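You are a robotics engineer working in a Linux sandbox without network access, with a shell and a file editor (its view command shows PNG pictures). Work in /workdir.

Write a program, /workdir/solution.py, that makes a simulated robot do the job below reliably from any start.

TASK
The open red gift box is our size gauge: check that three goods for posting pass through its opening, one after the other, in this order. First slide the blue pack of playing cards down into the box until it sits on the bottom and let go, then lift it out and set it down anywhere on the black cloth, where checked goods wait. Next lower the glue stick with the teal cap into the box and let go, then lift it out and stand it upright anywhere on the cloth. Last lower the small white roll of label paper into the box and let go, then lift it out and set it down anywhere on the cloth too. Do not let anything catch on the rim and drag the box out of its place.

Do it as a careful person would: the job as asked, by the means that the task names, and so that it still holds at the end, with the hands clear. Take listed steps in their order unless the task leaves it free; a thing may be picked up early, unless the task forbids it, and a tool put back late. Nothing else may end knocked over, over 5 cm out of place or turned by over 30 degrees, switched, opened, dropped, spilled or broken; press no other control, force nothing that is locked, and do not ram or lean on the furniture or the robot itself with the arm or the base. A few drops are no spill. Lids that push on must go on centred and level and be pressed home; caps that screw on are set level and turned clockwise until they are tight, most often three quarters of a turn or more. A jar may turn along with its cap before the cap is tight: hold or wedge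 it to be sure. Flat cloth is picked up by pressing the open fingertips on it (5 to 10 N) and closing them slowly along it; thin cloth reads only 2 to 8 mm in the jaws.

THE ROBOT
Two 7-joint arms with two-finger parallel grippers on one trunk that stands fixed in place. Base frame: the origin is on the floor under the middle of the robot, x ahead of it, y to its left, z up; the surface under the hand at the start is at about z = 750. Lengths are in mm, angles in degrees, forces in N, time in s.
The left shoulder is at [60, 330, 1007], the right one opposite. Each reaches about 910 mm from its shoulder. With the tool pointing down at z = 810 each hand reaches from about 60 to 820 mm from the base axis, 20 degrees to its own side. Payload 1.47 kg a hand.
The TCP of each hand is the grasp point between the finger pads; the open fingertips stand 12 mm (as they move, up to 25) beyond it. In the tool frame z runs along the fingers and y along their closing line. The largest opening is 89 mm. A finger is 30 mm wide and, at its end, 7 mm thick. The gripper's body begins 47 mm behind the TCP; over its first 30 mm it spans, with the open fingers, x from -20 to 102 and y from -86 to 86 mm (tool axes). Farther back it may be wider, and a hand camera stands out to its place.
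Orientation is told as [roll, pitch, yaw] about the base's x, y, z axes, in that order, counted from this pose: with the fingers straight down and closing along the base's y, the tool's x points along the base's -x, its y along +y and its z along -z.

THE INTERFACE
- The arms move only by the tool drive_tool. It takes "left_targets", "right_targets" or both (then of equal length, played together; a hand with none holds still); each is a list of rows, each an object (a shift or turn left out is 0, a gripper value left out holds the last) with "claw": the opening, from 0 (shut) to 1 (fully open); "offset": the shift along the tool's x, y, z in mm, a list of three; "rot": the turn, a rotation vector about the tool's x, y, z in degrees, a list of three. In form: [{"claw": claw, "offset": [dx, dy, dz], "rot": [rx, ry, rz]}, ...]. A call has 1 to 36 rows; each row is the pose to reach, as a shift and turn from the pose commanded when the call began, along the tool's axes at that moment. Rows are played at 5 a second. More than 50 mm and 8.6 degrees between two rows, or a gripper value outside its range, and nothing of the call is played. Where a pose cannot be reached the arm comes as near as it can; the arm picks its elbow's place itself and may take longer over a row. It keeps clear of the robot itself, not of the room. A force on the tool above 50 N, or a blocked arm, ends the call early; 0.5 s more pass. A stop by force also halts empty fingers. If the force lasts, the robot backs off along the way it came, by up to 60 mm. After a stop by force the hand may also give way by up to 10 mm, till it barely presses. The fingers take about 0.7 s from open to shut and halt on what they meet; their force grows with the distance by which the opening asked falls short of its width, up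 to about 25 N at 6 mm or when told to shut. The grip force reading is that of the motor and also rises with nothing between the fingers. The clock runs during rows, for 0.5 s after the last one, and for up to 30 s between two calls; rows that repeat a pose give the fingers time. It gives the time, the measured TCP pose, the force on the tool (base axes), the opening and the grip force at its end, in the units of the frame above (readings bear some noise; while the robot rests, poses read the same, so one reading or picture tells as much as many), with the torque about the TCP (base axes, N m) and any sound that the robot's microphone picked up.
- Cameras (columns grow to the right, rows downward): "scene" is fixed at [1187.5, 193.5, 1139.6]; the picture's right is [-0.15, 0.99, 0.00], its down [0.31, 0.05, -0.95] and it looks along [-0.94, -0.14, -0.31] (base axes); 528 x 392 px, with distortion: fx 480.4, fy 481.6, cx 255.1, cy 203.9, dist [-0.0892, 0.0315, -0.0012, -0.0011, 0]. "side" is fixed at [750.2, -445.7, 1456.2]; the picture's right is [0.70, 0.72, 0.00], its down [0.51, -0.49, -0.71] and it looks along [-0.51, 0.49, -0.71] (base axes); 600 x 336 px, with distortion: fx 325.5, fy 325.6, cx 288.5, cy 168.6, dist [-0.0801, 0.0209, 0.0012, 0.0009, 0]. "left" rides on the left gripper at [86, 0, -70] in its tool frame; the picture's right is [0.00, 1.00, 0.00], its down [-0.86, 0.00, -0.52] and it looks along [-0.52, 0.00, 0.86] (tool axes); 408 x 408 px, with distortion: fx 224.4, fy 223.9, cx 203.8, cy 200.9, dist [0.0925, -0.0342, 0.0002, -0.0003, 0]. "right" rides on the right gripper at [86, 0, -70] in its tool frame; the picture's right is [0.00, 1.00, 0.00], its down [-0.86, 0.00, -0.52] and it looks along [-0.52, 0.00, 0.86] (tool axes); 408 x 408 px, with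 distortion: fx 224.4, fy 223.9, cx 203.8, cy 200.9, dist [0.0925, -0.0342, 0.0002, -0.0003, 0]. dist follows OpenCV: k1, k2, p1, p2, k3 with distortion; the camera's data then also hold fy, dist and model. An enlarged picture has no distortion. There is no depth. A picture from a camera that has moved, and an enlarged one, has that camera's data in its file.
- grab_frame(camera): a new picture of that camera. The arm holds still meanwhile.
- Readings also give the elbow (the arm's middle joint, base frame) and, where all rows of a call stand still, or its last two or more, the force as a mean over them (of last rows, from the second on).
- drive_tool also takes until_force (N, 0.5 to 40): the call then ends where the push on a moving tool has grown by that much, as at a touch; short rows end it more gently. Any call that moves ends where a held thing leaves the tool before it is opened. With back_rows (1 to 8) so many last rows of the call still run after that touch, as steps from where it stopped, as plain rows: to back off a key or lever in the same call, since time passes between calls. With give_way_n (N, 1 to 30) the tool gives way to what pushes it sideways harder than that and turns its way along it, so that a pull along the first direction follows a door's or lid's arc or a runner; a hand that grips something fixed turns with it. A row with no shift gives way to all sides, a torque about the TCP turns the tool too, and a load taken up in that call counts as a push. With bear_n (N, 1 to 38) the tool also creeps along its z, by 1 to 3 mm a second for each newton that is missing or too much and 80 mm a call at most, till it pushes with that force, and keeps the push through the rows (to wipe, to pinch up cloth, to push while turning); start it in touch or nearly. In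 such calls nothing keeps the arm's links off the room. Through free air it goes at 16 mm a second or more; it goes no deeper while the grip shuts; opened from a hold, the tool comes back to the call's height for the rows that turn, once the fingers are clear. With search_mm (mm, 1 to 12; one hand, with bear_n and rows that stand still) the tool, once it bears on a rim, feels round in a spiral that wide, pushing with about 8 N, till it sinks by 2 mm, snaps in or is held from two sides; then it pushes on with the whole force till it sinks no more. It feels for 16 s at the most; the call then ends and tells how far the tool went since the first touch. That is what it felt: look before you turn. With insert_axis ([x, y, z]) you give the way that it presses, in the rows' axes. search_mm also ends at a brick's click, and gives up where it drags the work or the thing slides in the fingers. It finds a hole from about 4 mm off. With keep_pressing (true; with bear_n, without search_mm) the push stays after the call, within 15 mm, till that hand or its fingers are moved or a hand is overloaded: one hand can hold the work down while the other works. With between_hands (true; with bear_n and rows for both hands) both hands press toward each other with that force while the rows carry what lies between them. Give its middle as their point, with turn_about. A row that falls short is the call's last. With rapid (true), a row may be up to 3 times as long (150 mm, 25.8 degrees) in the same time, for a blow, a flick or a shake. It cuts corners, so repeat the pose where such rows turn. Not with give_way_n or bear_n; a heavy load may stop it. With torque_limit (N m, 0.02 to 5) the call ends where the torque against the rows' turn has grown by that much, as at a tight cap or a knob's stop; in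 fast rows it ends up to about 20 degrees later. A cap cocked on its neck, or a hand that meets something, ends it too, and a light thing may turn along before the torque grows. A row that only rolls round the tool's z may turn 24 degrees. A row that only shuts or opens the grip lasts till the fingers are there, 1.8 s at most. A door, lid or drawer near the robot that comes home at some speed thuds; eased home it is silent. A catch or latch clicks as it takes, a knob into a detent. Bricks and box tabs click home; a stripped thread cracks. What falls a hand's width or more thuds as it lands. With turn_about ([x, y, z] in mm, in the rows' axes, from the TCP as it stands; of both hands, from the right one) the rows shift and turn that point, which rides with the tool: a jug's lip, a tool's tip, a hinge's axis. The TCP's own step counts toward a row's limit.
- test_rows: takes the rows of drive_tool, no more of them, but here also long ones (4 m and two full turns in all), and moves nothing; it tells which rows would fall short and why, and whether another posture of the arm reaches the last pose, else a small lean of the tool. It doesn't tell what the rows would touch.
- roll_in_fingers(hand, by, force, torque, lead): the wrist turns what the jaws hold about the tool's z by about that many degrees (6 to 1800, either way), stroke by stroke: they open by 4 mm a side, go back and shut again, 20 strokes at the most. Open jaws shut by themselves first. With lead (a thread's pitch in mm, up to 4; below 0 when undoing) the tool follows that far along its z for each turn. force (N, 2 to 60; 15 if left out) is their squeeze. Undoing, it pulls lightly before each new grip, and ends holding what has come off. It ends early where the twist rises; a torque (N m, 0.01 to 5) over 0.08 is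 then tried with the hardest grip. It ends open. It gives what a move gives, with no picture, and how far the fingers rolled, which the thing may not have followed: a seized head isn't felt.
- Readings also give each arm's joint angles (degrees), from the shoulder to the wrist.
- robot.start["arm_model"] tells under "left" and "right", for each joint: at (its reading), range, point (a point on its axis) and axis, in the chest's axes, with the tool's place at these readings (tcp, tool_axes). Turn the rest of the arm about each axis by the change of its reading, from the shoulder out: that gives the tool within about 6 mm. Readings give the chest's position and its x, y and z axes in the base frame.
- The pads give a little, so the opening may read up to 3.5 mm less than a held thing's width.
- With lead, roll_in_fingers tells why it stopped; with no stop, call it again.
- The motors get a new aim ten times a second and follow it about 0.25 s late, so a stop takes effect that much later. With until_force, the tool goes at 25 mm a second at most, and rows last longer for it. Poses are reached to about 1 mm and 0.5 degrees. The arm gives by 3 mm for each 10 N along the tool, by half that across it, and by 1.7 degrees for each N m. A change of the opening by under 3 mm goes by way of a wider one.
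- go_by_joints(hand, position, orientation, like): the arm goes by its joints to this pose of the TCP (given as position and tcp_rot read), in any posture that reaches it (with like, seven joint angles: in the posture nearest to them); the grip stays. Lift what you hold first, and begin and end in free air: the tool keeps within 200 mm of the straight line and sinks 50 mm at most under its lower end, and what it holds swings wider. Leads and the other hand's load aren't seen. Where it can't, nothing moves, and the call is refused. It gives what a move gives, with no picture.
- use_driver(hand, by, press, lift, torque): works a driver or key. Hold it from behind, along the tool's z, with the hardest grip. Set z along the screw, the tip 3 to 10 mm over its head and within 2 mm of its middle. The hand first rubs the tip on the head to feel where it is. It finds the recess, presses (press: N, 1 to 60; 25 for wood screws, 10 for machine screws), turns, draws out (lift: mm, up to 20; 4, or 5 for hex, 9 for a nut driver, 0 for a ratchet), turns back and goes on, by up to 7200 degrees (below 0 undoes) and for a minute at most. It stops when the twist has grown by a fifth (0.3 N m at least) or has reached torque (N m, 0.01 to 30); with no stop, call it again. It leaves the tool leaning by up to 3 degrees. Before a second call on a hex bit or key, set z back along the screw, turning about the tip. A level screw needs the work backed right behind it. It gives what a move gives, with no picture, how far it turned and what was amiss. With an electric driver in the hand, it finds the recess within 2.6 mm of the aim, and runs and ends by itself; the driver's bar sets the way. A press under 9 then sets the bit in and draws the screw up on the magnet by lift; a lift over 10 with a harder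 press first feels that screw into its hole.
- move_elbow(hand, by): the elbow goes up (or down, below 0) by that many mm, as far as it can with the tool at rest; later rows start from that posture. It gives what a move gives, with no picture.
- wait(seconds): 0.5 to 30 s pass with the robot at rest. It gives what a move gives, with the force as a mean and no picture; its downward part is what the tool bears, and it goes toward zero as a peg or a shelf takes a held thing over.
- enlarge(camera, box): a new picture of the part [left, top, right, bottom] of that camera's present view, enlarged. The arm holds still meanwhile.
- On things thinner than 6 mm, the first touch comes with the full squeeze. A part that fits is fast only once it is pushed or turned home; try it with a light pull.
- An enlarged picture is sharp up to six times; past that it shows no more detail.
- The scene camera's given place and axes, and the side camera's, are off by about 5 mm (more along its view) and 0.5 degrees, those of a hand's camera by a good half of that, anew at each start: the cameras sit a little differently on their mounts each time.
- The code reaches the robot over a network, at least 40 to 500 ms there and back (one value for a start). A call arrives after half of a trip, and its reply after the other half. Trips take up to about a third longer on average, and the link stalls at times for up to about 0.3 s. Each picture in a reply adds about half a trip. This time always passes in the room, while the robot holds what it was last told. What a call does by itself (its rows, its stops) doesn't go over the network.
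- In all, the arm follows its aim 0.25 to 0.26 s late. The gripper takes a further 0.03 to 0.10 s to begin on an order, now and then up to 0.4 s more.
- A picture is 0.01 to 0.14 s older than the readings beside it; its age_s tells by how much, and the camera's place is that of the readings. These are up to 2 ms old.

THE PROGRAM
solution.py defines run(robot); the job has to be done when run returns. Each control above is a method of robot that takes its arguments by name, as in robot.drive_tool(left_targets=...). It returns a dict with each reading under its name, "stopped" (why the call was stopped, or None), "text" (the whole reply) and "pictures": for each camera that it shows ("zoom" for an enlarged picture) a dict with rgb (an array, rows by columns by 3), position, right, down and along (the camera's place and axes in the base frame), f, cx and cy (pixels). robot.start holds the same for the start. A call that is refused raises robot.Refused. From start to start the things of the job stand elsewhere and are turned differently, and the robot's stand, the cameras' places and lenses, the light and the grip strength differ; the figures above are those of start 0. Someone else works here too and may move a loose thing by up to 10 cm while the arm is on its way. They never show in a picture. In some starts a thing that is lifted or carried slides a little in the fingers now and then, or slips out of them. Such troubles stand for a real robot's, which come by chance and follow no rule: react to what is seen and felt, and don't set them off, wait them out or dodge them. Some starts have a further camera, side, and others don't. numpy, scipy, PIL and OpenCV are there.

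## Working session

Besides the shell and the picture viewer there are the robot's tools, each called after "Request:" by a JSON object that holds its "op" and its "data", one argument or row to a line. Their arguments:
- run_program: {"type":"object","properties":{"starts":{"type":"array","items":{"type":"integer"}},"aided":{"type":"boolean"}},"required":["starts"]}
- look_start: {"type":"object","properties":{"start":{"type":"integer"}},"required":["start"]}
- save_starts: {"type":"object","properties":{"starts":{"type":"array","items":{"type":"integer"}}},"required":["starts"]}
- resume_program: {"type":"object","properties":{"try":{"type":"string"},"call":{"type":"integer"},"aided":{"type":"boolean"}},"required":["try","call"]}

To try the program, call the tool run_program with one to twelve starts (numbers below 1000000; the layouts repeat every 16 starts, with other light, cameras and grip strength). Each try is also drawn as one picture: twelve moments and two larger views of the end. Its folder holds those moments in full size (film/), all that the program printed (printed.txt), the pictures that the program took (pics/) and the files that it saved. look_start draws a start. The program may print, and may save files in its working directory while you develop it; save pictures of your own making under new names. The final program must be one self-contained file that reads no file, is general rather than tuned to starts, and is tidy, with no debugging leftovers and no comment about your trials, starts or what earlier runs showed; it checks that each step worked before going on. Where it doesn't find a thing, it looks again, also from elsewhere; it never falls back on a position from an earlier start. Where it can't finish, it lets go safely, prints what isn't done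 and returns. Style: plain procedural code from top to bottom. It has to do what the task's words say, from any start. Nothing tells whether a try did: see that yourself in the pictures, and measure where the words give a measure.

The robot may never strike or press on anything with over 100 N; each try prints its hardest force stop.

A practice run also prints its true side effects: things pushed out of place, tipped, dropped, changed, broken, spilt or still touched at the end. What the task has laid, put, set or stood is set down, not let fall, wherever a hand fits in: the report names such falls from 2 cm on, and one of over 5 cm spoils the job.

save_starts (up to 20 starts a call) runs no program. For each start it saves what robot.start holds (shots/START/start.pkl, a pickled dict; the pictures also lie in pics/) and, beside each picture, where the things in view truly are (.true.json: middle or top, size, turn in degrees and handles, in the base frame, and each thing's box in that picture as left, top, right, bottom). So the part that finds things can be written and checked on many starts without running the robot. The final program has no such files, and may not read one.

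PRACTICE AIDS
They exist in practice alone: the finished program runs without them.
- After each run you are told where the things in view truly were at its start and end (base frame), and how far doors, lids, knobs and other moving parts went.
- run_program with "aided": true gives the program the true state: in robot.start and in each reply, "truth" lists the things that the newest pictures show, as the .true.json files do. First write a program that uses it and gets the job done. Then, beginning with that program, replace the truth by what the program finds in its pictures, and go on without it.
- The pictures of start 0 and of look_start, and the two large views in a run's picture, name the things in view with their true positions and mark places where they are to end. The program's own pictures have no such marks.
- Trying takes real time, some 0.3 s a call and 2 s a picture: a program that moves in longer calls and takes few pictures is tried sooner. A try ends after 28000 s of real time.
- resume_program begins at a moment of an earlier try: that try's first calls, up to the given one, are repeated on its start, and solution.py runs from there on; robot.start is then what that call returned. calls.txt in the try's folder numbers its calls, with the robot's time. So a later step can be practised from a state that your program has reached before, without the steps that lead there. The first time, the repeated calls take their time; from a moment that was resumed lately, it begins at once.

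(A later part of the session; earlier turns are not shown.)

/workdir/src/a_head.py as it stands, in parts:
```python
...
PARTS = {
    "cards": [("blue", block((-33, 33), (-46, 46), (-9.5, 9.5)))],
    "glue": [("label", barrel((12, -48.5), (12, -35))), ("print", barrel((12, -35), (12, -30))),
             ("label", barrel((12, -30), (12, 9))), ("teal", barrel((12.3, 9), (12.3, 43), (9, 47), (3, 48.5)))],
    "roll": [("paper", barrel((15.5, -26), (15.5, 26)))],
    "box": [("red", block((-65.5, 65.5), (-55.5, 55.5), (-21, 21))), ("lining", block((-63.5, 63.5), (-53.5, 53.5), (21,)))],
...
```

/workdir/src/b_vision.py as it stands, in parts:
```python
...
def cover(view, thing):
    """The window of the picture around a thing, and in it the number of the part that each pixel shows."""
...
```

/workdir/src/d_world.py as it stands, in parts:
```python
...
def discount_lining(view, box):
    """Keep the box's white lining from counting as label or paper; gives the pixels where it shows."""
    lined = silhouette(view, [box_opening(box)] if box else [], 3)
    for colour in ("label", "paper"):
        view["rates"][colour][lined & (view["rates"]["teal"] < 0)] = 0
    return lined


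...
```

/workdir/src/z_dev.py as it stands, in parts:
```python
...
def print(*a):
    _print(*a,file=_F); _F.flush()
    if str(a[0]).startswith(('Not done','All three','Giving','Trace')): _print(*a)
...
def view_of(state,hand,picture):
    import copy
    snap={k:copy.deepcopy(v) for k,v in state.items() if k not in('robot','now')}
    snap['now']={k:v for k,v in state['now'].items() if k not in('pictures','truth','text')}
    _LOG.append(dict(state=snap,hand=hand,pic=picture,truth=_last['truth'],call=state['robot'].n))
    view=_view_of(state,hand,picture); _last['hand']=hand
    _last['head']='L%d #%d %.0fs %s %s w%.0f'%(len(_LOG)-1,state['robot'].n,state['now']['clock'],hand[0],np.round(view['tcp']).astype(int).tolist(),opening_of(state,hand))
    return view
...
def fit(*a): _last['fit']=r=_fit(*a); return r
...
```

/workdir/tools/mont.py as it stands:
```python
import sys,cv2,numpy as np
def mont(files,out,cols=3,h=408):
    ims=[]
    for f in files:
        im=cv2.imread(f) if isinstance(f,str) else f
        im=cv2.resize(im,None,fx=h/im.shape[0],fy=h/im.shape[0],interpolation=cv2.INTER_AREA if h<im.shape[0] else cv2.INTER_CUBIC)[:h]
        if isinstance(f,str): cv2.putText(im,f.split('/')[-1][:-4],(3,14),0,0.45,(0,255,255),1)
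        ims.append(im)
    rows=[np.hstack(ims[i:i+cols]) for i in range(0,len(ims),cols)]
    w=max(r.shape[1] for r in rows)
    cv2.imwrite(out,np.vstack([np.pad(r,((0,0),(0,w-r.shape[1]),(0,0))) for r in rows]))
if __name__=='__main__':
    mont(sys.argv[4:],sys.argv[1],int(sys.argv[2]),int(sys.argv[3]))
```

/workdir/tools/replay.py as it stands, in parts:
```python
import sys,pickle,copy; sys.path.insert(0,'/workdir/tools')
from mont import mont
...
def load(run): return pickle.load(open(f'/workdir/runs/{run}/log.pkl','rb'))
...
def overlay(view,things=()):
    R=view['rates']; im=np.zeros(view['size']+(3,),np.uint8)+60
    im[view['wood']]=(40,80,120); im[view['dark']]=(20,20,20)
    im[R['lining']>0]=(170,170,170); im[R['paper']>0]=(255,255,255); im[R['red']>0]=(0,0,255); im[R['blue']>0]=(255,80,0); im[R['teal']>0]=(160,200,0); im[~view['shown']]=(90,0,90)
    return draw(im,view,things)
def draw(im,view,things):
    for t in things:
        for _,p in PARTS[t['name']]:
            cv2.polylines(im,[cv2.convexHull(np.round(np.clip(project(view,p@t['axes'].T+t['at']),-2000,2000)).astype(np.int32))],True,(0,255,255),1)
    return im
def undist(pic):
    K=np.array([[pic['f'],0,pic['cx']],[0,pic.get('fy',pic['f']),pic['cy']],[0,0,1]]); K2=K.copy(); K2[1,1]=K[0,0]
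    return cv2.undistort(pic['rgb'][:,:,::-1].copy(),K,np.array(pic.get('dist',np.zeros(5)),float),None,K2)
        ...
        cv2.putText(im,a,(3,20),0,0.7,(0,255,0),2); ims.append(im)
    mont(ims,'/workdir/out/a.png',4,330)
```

Request:
{"op": "run_program", "data": {
  "starts": [2,7,11,13],
  "aided": true
}}

```text
start 2: the program ran to its end; ended at 757 s after 469 calls; force stops 0; side effects: glue stick was dropped, not set down; glue stick was let fall 12 cm into its place; picture: runs/014_start2/film.png
truly, at the start (base frame, mm): pack of cards middle [406.0, -133.0, 759.0], turned 105.0 degrees; gift box top [449.0, 61.0, 754.0], turned -166.0 degrees; work cloth middle [717.0, -139.0, 751.0]; glue stick middle [459.0, -382.0, 798.0], turned -49.0 degrees; gift box middle [449.0, 61.0, 771.0], turned -166.0 degrees; thermal label roll middle [541.0, 271.0, 766.0], turned -33.0 degrees; checked sticker pack middle [756.0, 190.0, 777.0], turned -135.0 degrees; star sticker book middle [764.0, 189.0, 775.0], turned -135.0 degrees; rosebud sticker pack middle [765.0, 203.0, 777.0], turned -135.0 degrees; posy sticker pack middle [768.0, 196.0, 778.0], turned -135.0 degrees; tulip sticker pack middle [766.0, 208.0, 776.0], turned -135.0 degrees; night sticker pack middle [764.0, 215.0, 771.0], turned -135.0 degrees; lilac sticker pack middle [761.0, 218.0, 769.0], turned -135.0 degrees; pebble sticker pack middle [777.0, 153.0, 783.0], turned -135.0 degrees; pond sticker pack middle [761.0, 220.0, 769.0], turned -135.0 degrees; sprig sticker pack middle [770.0, 203.0, 776.0], turned -135.0 degrees
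truly, at the end (base frame, mm): pack of cards middle [405.0, -145.0, 759.0], turned 133.0 degrees; gift box top [449.0, 60.0, 754.0], turned -166.0 degrees; work cloth middle [717.0, -139.0, 751.0]; glue stick middle [476.0, 65.0, 767.0], turned 14.0 degrees; gift box middle [449.0, 60.0, 771.0], turned -166.0 degrees; thermal label roll middle [541.0, 271.0, 766.0], turned -33.0 degrees
truly, parts that move: pen case lid turns from 0 (shut) to 115 (open) degrees: -0 at the start, -0 to -0 on the way, -0 at the end
Giving up on glue
Giving up on cards

start 7: the program ran to its end; ended at 926 s after 514 calls; force stops 0; side effects: glue stick was dropped, not set down; glue stick was let fall 9 cm into its place; picture: runs/014_start7/film.png
truly, at the start (base frame, mm): pack of cards middle [455.0, -193.0, 759.0], turned 55.0 degrees; gift box top [313.0, 60.0, 754.0], turned 30.0 degrees; work cloth middle [667.0, -139.0, 751.0]; glue stick middle [320.0, -336.0, 798.0], turned -106.0 degrees; gift box middle [313.0, 60.0, 771.0], turned 30.0 degrees; thermal label roll middle [337.0, 174.0, 766.0], turned -10.0 degrees; checked sticker pack middle [706.0, 190.0, 777.0], turned -135.0 degrees; star sticker book middle [714.0, 189.0, 775.0], turned -135.0 degrees; rosebud sticker pack middle [715.0, 203.0, 777.0], turned -135.0 degrees; posy sticker pack middle [718.0, 196.0, 778.0], turned -135.0 degrees; tulip sticker pack middle [716.0, 208.0, 776.0], turned -135.0 degrees; pebble sticker pack middle [727.0, 153.0, 783.0], turned -135.0 degrees; night sticker pack middle [714.0, 215.0, 771.0], turned -135.0 degrees; lilac sticker pack middle [711.0, 218.0, 769.0], turned -135.0 degrees; sprig sticker pack middle [720.0, 203.0, 776.0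], turned -135.0 degrees; pond sticker pack middle [711.0, 220.0, 769.0], turned -135.0 degrees
truly, at the end (base frame, mm): pack of cards middle [629.0, -94.0, 761.0], turned 37.0 degrees; gift box top [313.0, 60.0, 754.0], turned 30.0 degrees; work cloth middle [667.0, -139.0, 751.0]; glue stick middle [293.0, 98.0, 803.0], turned 167.0 degrees; gift box middle [313.0, 60.0, 771.0], turned 30.0 degrees; thermal label roll middle [337.0, 174.0, 766.0], turned -10.0 degrees; checked sticker pack middle [706.0, 190.0, 777.0], turned -135.0 degrees
truly, parts that move: pen case lid turns from 0 (shut) to 115 (open) degrees: -0 at the start, -0 to -0 on the way, -0 at the end; resin lamp switch slides from 0 (shut) to 12 (open) mm: 0 at the start, 0 to 0 on the way, 0 at the end; resin lamp drawer slides from 0 (shut) to 105 (open) mm: 0 at the start, 0 to 0 on the way, 0 at the end
Giving up on glue

start 11: the program ran to its end; ended at 1088 s after 630 calls; force stops 0; side effects: glue stick was dropped, not set down; glue stick was let fall 9 cm into its place; picture: runs/014_start11/film.png
truly, at the start (base frame, mm): pack of cards middle [322.0, -67.0, 759.0], turned -159.0 degrees; gift box top [462.0, 162.0, 754.0], turned -85.0 degrees; work cloth middle [667.0, -139.0, 751.0]; glue stick middle [289.0, -391.0, 798.0], turned 40.0 degrees; gift box middle [462.0, 162.0, 771.0], turned -85.0 degrees; thermal label roll middle [488.0, 445.0, 766.0], turned 8.0 degrees; checked sticker pack middle [706.0, 190.0, 777.0], turned -135.0 degrees; rosebud sticker pack middle [715.0, 203.0, 777.0], turned -135.0 degrees; tulip sticker pack middle [716.0, 208.0, 776.0], turned -135.0 degrees; pond sticker pack middle [711.0, 220.0, 769.0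], turned -135.0 degrees; lilac sticker pack middle [711.0, 218.0, 769.0], turned -135.0 degrees; night sticker pack middle [714.0, 215.0, 771.0], turned -135.0 degrees; posy sticker pack middle [718.0, 196.0, 778.0], turned -135.0 degrees; star sticker book middle [714.0, 189.0, 775.0], turned -135.0 degrees; sprig sticker pack middle [720.0, 203.0, 776.0], turned -135.0 degrees; bunny sticker pack middle [733.0, 184.0, 784.0], turned -135.0 degrees
truly, at the end (base frame, mm): pack of cards middle [361.0, -25.0, 759.0], turned -90.0 degrees; gift box top [462.0, 162.0, 754.0], turned -85.0 degrees; work cloth middle [667.0, -139.0, 751.0]; glue stick middle [453.0, 126.0, 786.0], turned -84.0 degrees; gift box middle [462.0, 162.0, 771.0], turned -85.0 degrees; thermal label roll middle [488.0, 445.0, 766.0], turned 8.0 degrees
truly, parts that move: pen case lid turns from 0 (shut) to 115 (open) degrees: -0 at the start, -0 to -0 on the way, -0 at the end; resin lamp switch slides from 0 (shut) to 12 (open) mm: 0 at the start, 0 to 0 on the way, 0 at the end
Giving up on glue
Giving up on cards

start 13: the program ran to its end; ended at 915 s after 574 calls; force stops 0; side effects: glue stick was dropped, not set down; glue stick was let fall 13 cm into its place; picture: runs/014_start13/film.png
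truly, at the start (base frame, mm): pack of cards middle [462.0, -88.0, 759.0], turned -83.0 degrees; gift box top [387.0, 50.0, 754.0], turned 22.0 degrees; work cloth middle [667.0, -139.0, 751.0]; glue stick middle [343.0, -168.0, 798.0], turned 87.0 degrees; gift box middle [387.0, 50.0, 771.0], turned 22.0 degrees; thermal label roll middle [451.0, 253.0, 766.0], turned -128.0 degrees; checked sticker pack middle [706.0, 190.0, 777.0], turned -135.0 degrees; star sticker book middle [714.0, 189.0, 775.0], turned -135.0 degrees; pebble sticker pack middle [727.0, 153.0, 783.0], turned -135.0 degrees; rosebud sticker pack middle [715.0, 203.0, 777.0], turned -135.0 degrees; posy sticker pack middle [718.0, 196.0, 778.0], turned -135.0 degrees; tulip sticker pack middle [716.0, 208.0, 776.0], turned -135.0 degrees; rosy sticker pack middle [738.0, 139.0, 789.0], turned -135.0 degrees; sprig sticker pack middle [720.0, 203.0, 776.0], turned -135.0 degrees; toadstool sticker book middle [726.0, 177.0, 776.0], turned -135.0 degrees; bunny sticker pack middle [733.0, 184.0, 784.0], turned -135.0 degrees
truly, at the end (base frame, mm): pack of cards middle [356.0, -159.0, 759.0], turned -74.0 degrees; gift box top [384.0, 53.0, 754.0], turned 22.0 degrees; work cloth middle [667.0, -139.0, 751.0]; glue stick middle [401.0, 56.0, 767.0], turned 22.0 degrees; gift box middle [384.0, 53.0, 771.0], turned 22.0 degrees; thermal label roll middle [451.0, 253.0, 766.0], turned -128.0 degrees; pen case lid middle [761.0, -46.0, 772.0], turned to -0.0 degrees (shut 0.0, open 115.0); pen case middle [761.0, -46.0, 757.0], turned -90.0 degrees; rosy sticker pack middle [738.0, 139.0, 789.0], turned -135.0 degrees
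truly, parts that move: pen case lid turns from 0 (shut) to 115 (open) degrees: -0 at the start, -0 to -0 on the way, -0 at the end
Giving up on glue
Giving up on cards
```

```bash
cd /workdir; cat > tools/fsum.sh <<'E'
for d in /workdir/runs/$1_start*; do echo "== $(basename $d)"; grep -nE "Setback|STOP|MOVED|Giving|Trace|nudge|FAULT|False" $d/dev.txt | grep -v "slipped out" | cut -c1-110 | uniq -f1 -c | head -${2:-30}; done
E
sh tools/fsum.sh 014
```

```text
== 014_start11
      1 18:   FAULT drop cards [-13.   6.   0.]
      1 50:   FAULT drop glue [-49.  -7.   0.]
      1 86:   FAULT drop cards [17.  5.  0.]
      1 115:   FAULT drop glue [ 31. -25.   0.]
      1 122:L65 #267 501s r [475, 136, 842] w32 glance glue False fill 0.82 shift 15.9 seen 1.00
      1 123:Setback: the glue stick is not where it was a moment ago
      1 129:L68 #275 513s r [439, 119, 886] w49 glance glue False fill 0.36 shift 6.3 seen 1.00
      1 130:Setback: the glue stick is not where it was a moment ago
      1 136:L71 #284 527s r [439, 119, 886] w49 glance glue False fill 0.36 shift 5.2 seen 1.00
      1 137:Setback: the glue stick is not where it was a moment ago
      1 143:L74 #292 538s r [439, 120, 886] w49 glance glue False fill 0.36 shift 5.2 seen 1.00
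      1 144:Setback: the glue stick is not where it was a moment ago
      1 150:L77 #302 560s l [472, 139, 843] w32 glance glue False fill 0.82 shift 15.3 seen 1.00
      1 151:Setback: the glue stick is not where it was a moment ago
      1 152:Giving up on glue
      1 163:L83 #330 612s r [344, -20, 794] w88 glance cards False fill 0.96 shift 68.0 seen 0.73
      1 164:   MOVED cards [345.0, -20.0, 759.0] -> [298.0, -66.0, 759.0] -93.0 0
      1 165:Setback: the pack of cards is not where it was a moment ago
      1 275:Giving up on cards
== 014_start13
      1 14:   FAULT drop cards [12. 22.  0.]
      7 26:   nudge left cards -> None 
      1 52:   MOVED cards [392.0, 61.0, 763.0] -> [385.0, 52.0, 763.0] 22.0 0
      1 76:   FAULT drop glue [ 54. -31.   0.]
      1 83:   nudge left glue -> None 
      1 85:   MOVED glue [418.0, 69.0, 767.0] -> [401.0, 56.0, 767.0] 22.0 90
      1 90:L43 #191 357s l [400, 58, 828] w40 glance glue False fill 0.43 shift 8.3 seen 1.00
      1 91:Setback: the glue stick is not where it was a moment ago
      1 97:L46 #201 372s l [400, 58, 827] w40 glance glue False fill 0.43 shift 6.0 seen 1.00
      1 98:Setback: the glue stick is not where it was a moment ago
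      1 103:L49 #209 383s l [402, 59, 828] w40 glance glue False fill 0.43 shift 6.3 seen 1.00
      1 104:Setback: the glue stick is not where it was a moment ago
      1 110:L52 #218 396s l [400, 59, 828] w40 glance glue False fill 0.42 shift 5.2 seen 1.00
      1 111:Setback: the glue stick is not where it was a moment ago
      1 117:L55 #228 410s l [401, 57, 828] w40 glance glue False fill 0.43 shift 8.6 seen 1.00
      1 118:Setback: the glue stick is not where it was a moment ago
      1 119:Giving up on glue
      1 175:   #400 STOP 663.7 stopped in row 6 (left hand): the held thing left the tool; the commanded pose is now t
      1 181:   #414 STOP 684.4 stopped in row 6 (left hand): the held thing left the tool; the commanded pose is now t
      1 230:Giving up on cards
== 014_start2
      1 14:   FAULT drop cards [16. -4.  0.]
      1 24:   nudge left cards -> None 
      1 26:   MOVED cards [466.0, 66.0, 763.0] -> [448.0, 61.0, 763.0] -177.0 0
      1 49:   FAULT drop glue [17. 58.  0.]
      1 56:L28 #110 206s r [476, 62, 828] w31 glance glue False fill 0.38 shift 10.4 seen 1.00
      1 57:Setback: the glue stick is not where it was a moment ago
      1 63:L31 #119 219s r [478, 62, 829] w31 glance glue False fill 0.39 shift 9.4 seen 1.00
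      1 64:Setback: the glue stick is not where it was a moment ago
      1 70:L34 #127 231s r [477, 62, 828] w31 glance glue False fill 0.37 shift 9.3 seen 1.00
      1 71:Setback: the glue stick is not where it was a moment ago
      1 77:L37 #135 243s r [476, 62, 828] w31 glance glue False fill 0.37 shift 8.6 seen 1.00
      1 78:Setback: the glue stick is not where it was a moment ago
      1 84:L40 #143 256s r [476, 62, 829] w31 glance glue False fill 0.39 shift 9.1 seen 1.00
      1 85:Setback: the glue stick is not where it was a moment ago
      1 86:Giving up on glue
      1 91:   #154 STOP 274.8 stopped in row 6 (right hand): the held thing left the tool; the commanded pose is now t
      1 128:   #252 STOP 429.0 stopped in row 6 (right hand): the held thing left the tool; the commanded pose is now 
      1 151:   #315 STOP 524.7 stopped in row 6 (right hand): the held thing left the tool; the commanded pose is now 
      1 208:Giving up on cards
== 014_start7
      1 17:   FAULT drop cards [16.  5.  0.]
      1 42:   FAULT drop glue [  8. -37.   0.]
      1 65:   FAULT drop cards [-4. 20.  0.]
      1 78:L41 #156 279s r [315, -148, 793] w89 glance cards False fill 0.00 shift 279.8 seen 0.00
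      1 79:   MOVED cards [315.0, -149.0, 759.0] -> [406.0, -170.0, 759.0] -11.0 0
      1 80:Setback: the pack of cards is not where it was a moment ago
      1 105:   FAULT drop glue [ -9. -16.   0.]
      1 128:   FAULT drop cards [  2. -31.   0.]
      2 138:   nudge left cards -> None 
      1 144:   MOVED cards [297.0, 44.0, 763.0] -> [313.0, 59.0, 763.0] 31.0 0
      1 166:   FAULT drop glue [24. -5.  0.]
      1 189:   FAULT drop cards [-5. 22.  0.]
      1 218:   FAULT drop glue [-7. 20.  0.]
      1 224:L117 #481 878s r [283, 112, 882] w49 glance glue False fill 0.07 shift 18.2 seen 1.00
      1 225:Setback: the glue stick is not where it was a moment ago
      1 229:L120 #489 889s r [282, 112, 882] w49 glance glue False fill 0.07 shift 17.2 seen 1.00
      1 230:Setback: the glue stick is not where it was a moment ago
      1 234:L123 #497 901s r [282, 112, 882] w49 glance glue False fill 0.07 shift 17.5 seen 1.00
      1 235:Setback: the glue stick is not where it was a moment ago
      1 239:L126 #505 912s r [283, 113, 882] w49 glance glue False fill 0.07 shift 16.6 seen 1.00
      1 240:Setback: the glue stick is not where it was a moment ago
      1 244:L129 #513 924s r [283, 112, 882] w49 glance glue False fill 0.07 shift 17.3 seen 1.00
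      1 245:Setback: the glue stick is not where it was a moment ago
      1 246:Giving up on glue
```

```bash
cd /workdir; cat > tools/glance.py <<'E'
import sys; sys.path.insert(0,'/workdir/tools')
from replay import *
ims=[]
for a in sys.argv[1:]:
    run,i=a.split(':'); L=load(run); l=L[int(i)]; st=copy.deepcopy(l['state'])
    view=view_of(st,l['hand'],l['pic']); discount_lining(view,st['things']['box'])
    t=l.get('glance') or st['things']['glue']
    print(a,t['rest'],t['lean'],np.round(t['at']),l['truth'].get(t['name']))
    im=draw(undist(l['pic']),view,[t]); cv2.putText(im,a,(3,20),0,0.7,(0,255,0),2); ims.append(im)
    ims.append(overlay(view,[t]))
mont(ims,'/workdir/out/a.png',4,330)
E
python3 tools/glance.py 014_start11:65 014_start11:68 014_start13:43 014_start2:28 014_start7:117; sed -n 115,130p runs/014_start11/dev.txt | cut -c1-170; sed -n 218,226p runs/014_start7/dev.txt | cut -c1-170; sed -n 14,54p runs/014_start13/dev.txt | grep -v search | cut -c1-150
```

```text
014_start11:65 lying (np.float64(-17.978798326777163), np.float64(-0.0)) [452. 125. 780.] {'name': 'glue stick', 'centre': [453.0, 126.0, 786.0], 'size': [25.0, 24.0, 97.0], 'yaw': -84.0, 'tilt': 65, 'foot_top_z': [750.0, 822.0]}
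014_start11:68 upright (0.0, 0.0) [439. 119. 802.] {'name': 'glue stick', 'centre': [453.0, 126.0, 786.0], 'size': [25.0, 24.0, 97.0], 'yaw': -84.0, 'tilt': 65, 'foot_top_z': [750.0, 822.0]}
014_start13:43 lying (0.0, 0.0) [401.  58. 766.] {'name': 'glue stick', 'centre': [401.0, 56.0, 767.0], 'size': [25.0, 24.0, 97.0], 'yaw': 22.0, 'tilt': 90, 'foot_top_z': [751.0, 782.0]}
014_start2:28 lying (0.0, 0.0) [476.  63. 766.] {'name': 'glue stick', 'centre': [476.0, 65.0, 767.0], 'size': [25.0, 24.0, 97.0], 'yaw': 14.0, 'tilt': 90, 'foot_top_z': [753.0, 780.0]}
014_start7:117 upright (0.0, 0.0) [282. 112. 798.] {'name': 'glue stick', 'centre': [293.0, 98.0, 803.0], 'size': [25.0, 24.0, 97.0], 'yaw': 167.0, 'tilt': 25, 'foot_top_z': [752.0, 854.0]}
   FAULT drop glue [ 31. -25.   0.]
Setback: the glue stick slipped out of the fingers
L63 #260 490s r [445, 86, 1010] w30 | box 0,-0 0° | glue -16,-7 dz16
   search glue -> None 
   plan glue box -> right box/upright yaw225 tilt0 open49 v14.5
L64 #262 493s r [399, 81, 900] w49 | box -0,-1 -1° | glue/lying/lean -1,-1 dz-6 -70°
   plan glue box -> right table/lying yaw-154 tilt0 open32 v-0.7
L65 #267 501s r [475, 136, 842] w32 glance glue False fill 0.82 shift 15.9 seen 1.00
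Setback: the glue stick is not where it was a moment ago
L66 #270 506s r [407, 72, 1010] w32 | box 0,-1 -1° | glue/lying/lean -1,-1 dz-10 -72°
   search glue -> None 
   plan glue box -> right table/lying yaw-156 tilt0 open32 v-1.3
L67 #272 509s r [402, 103, 900] w32 | box -0,-1 -1° | glue -14,-7 dz16
   plan glue box -> right box/upright yaw210 tilt0 open49 v14.5
L68 #275 513s r [439, 119, 886] w49 glance glue False fill 0.36 shift 6.3 seen 1.00
Setback: the glue stick is not where it was a moment ago
   FAULT drop glue [-7. 20.  0.]
Setback: the glue stick slipped out of the fingers
L115 #476 870s r [366, 45, 1010] w31 | box -0,-0 1° | cards 1,-2 1° | glue -11,14 dz-4 | roll -0,1 1°
   search glue -> None 
   plan glue box -> right box/upright yaw345 tilt0 open49 v14.5
L116 #478 873s r [334, 98, 900] w49 | box 0,-0 0° | glue -11,14 dz-4 | roll 1,1 -0°
L117 #481 878s r [283, 112, 882] w49 glance glue False fill 0.07 shift 18.2 seen 1.00
Setback: the glue stick is not where it was a moment ago
L118 #484 882s r [344, 82, 1010] w49 | box -0,-0 1° | cards 2,0 1° | glue -11,14 dz-4 | roll 1,1 0°
   FAULT drop cards [12. 22.  0.]
Setback: the pack of cards slipped out of the fingers
L9 #28 51s r [452, 24, 1010] w72 | box -2,-1 0° | cards -3,0 dz-20 2° | glue -2,-2
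   plan cards box -> None
L10 #32 62s l [423, 90, 916] w89 | box 1,2 -0° | cards/lean 1,4 dz-5 0° | roll 0,-0 -0°
L11 #34 68s l [351, 11, 915] w89 | box 0,-3 -0° | cards 2,-1 dz-20 -1°
L12 #36 71s l [435, 104, 914] w89 | box 2,-2 -1° | cards -9,-8 dz-20 13° | glue 2,1
   calibrate left cards -> None [ 2.7 -1.7 -2.8]
   plan cards box -> left box/flat yaw120 tilt0 open77 v5.7
L13 #38 76s l [359, 101, 900] w77 | box 0,-2 -0° | cards/lean 1,-1 0° | roll 1,-2 0°
   plan cards box -> None
   nudge left cards -> None 
L14 #48 97s l [343, 107, 1010] w0 | box 1,-1 -0° | cards 1,0 dz-18 -1° | roll 2,-1 1°
L15 #50 99s l [352, 95, 899] w89 | box 1,-1 -0° | cards 1,0 dz-18 -1° | roll 2,-1 1°
   nudge left cards -> None 
L16 #59 117s l [341, 104, 1008] w0 | box 1,-1 -0° | cards 0,-0 dz-18 0° | roll 2,-0 -1°
L17 #61 120s l [352, 97, 902] w89 | box 1,-1 0° | cards 1,0 dz-18 -0° | roll 2,-1 -1°
   nudge left cards -> None 
L18 #71 139s l [342, 106, 1012] w0 | box 1,-1 -0° | cards 1,0 dz-18 -0° | roll 3,-1 -1°
L19 #73 142s l [351, 95, 898] w89 | box 0,-2 -0° | cards 1,1 dz-18 0° | roll 2,-1 1°
   nudge left cards -> None 
L20 #81 158s l [340, 106, 1010] w0 | box 1,-2 -0° | cards 1,0 dz-18 -0° | roll 2,-1 2°
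L21 #83 160s l [350, 98, 899] w89 | box 1,-2 -0° | cards 1,1 dz-18 -1° | roll 2,-1 1°
   nudge left cards -> None 
L22 #93 180s l [340, 107, 1010] w0 | box 1,-2 -0° | cards 2,1 dz-18 -1° | roll 3,-1 -0°
L23 #95 182s l [351, 96, 898] w89 | box 1,-2 -0° | cards 1,1 dz-18 -1° | roll 2,-1 -1°
   nudge left cards -> None 
L24 #103 198s l [338, 104, 1011] w0 | box 2,-1 0° | cards 1,-0 -0° | roll 2,-1 1°
L25 #105 200s l [352, 94, 898] w89 | box 1,-1 -0° | cards 2,-1 -0° | roll 3,-1 0°
   nudge left cards -> None 
L26 #113 219s l [339, 105, 1012] w0 | box 1,-1 -0° | cards 0,-1 -0° | roll 2,-1 1°
   MOVED cards [392.0, 61.0, 763.0] -> [385.0, 52.0, 763.0] 22.0 0
   plan cards box -> left box/flat yaw112 tilt0 open77 v6.2
```

View /workdir/out/a.png

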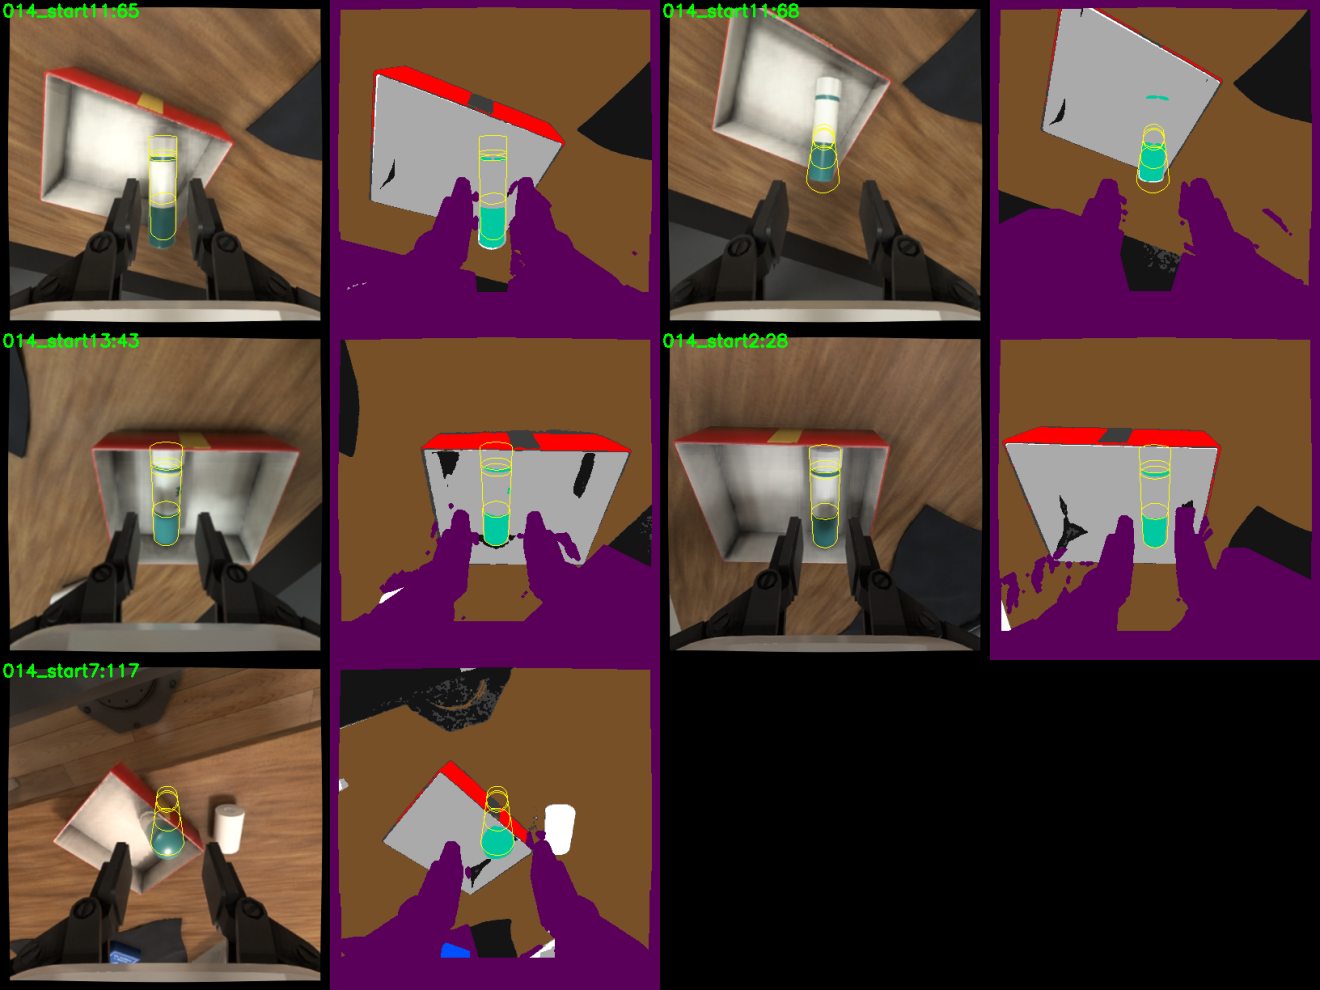

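```bash
cd /workdir; python3 - <<'E'
import sys; sys.path.insert(0,'/workdir/tools')
from replay import *
for run,i in (('014_start13',43),('014_start2',28),('012_start12',None)):
    L=load(run)
    if i is None: i=[k for k,l in enumerate(L) if 'glance' in l and l['glance']['name']=='glue'][1]
    l=L[i]; st=copy.deepcopy(l['state']); view=view_of(st,l['hand'],l['pic']); discount_lining(view,st['things']['box']); t=l['glance']
    for t in (t,fit(view, lambda x: dict(t, at=t["at"] + [*x, 0]), [0, 0], [5, 5])):
        w,lab=cover(view,t)
        print(run,np.round(t['at']),[(c,int((lab==n).sum()),round(float(np.maximum(view['rates'][c][w][lab==n],0).sum())),round(float(np.minimum(view['rates'][c][w][lab==n],0).sum()))) for n,(c,_) in enumerate(PARTS['glue'],1)])
E
```

```text
014_start13 [401.  58. 766.] [('label', 801, 11, -39), ('print', 281, 1, 0), ('label', 1707, 75, 0), ('teal', 1648, 972, -519)]
014_start13 [398.  66. 766.] [('label', 733, 12, 0), ('print', 255, 105, 0), ('label', 1581, 12, 0), ('teal', 1564, 972, -436)]
014_start2 [476.  63. 766.] [('label', 801, 31, -31), ('print', 265, 0, 0), ('label', 1692, 82, 0), ('teal', 1652, 914, -581)]
014_start2 [479.  53. 766.] [('label', 713, 23, 0), ('print', 250, 118, 0), ('label', 1531, 2, 0), ('teal', 1542, 913, -472)]
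012_start12 [353. 116. 802.] [('label', 140, 0, 0), ('print', 53, 0, 0), ('label', 572, 0, 0), ('teal', 1981, 1536, -179)]
012_start12 [354. 115. 802.] [('label', 137, 0, 0), ('print', 53, 0, 0), ('label', 590, 0, 0), ('teal', 1961, 1565, -117)]
```

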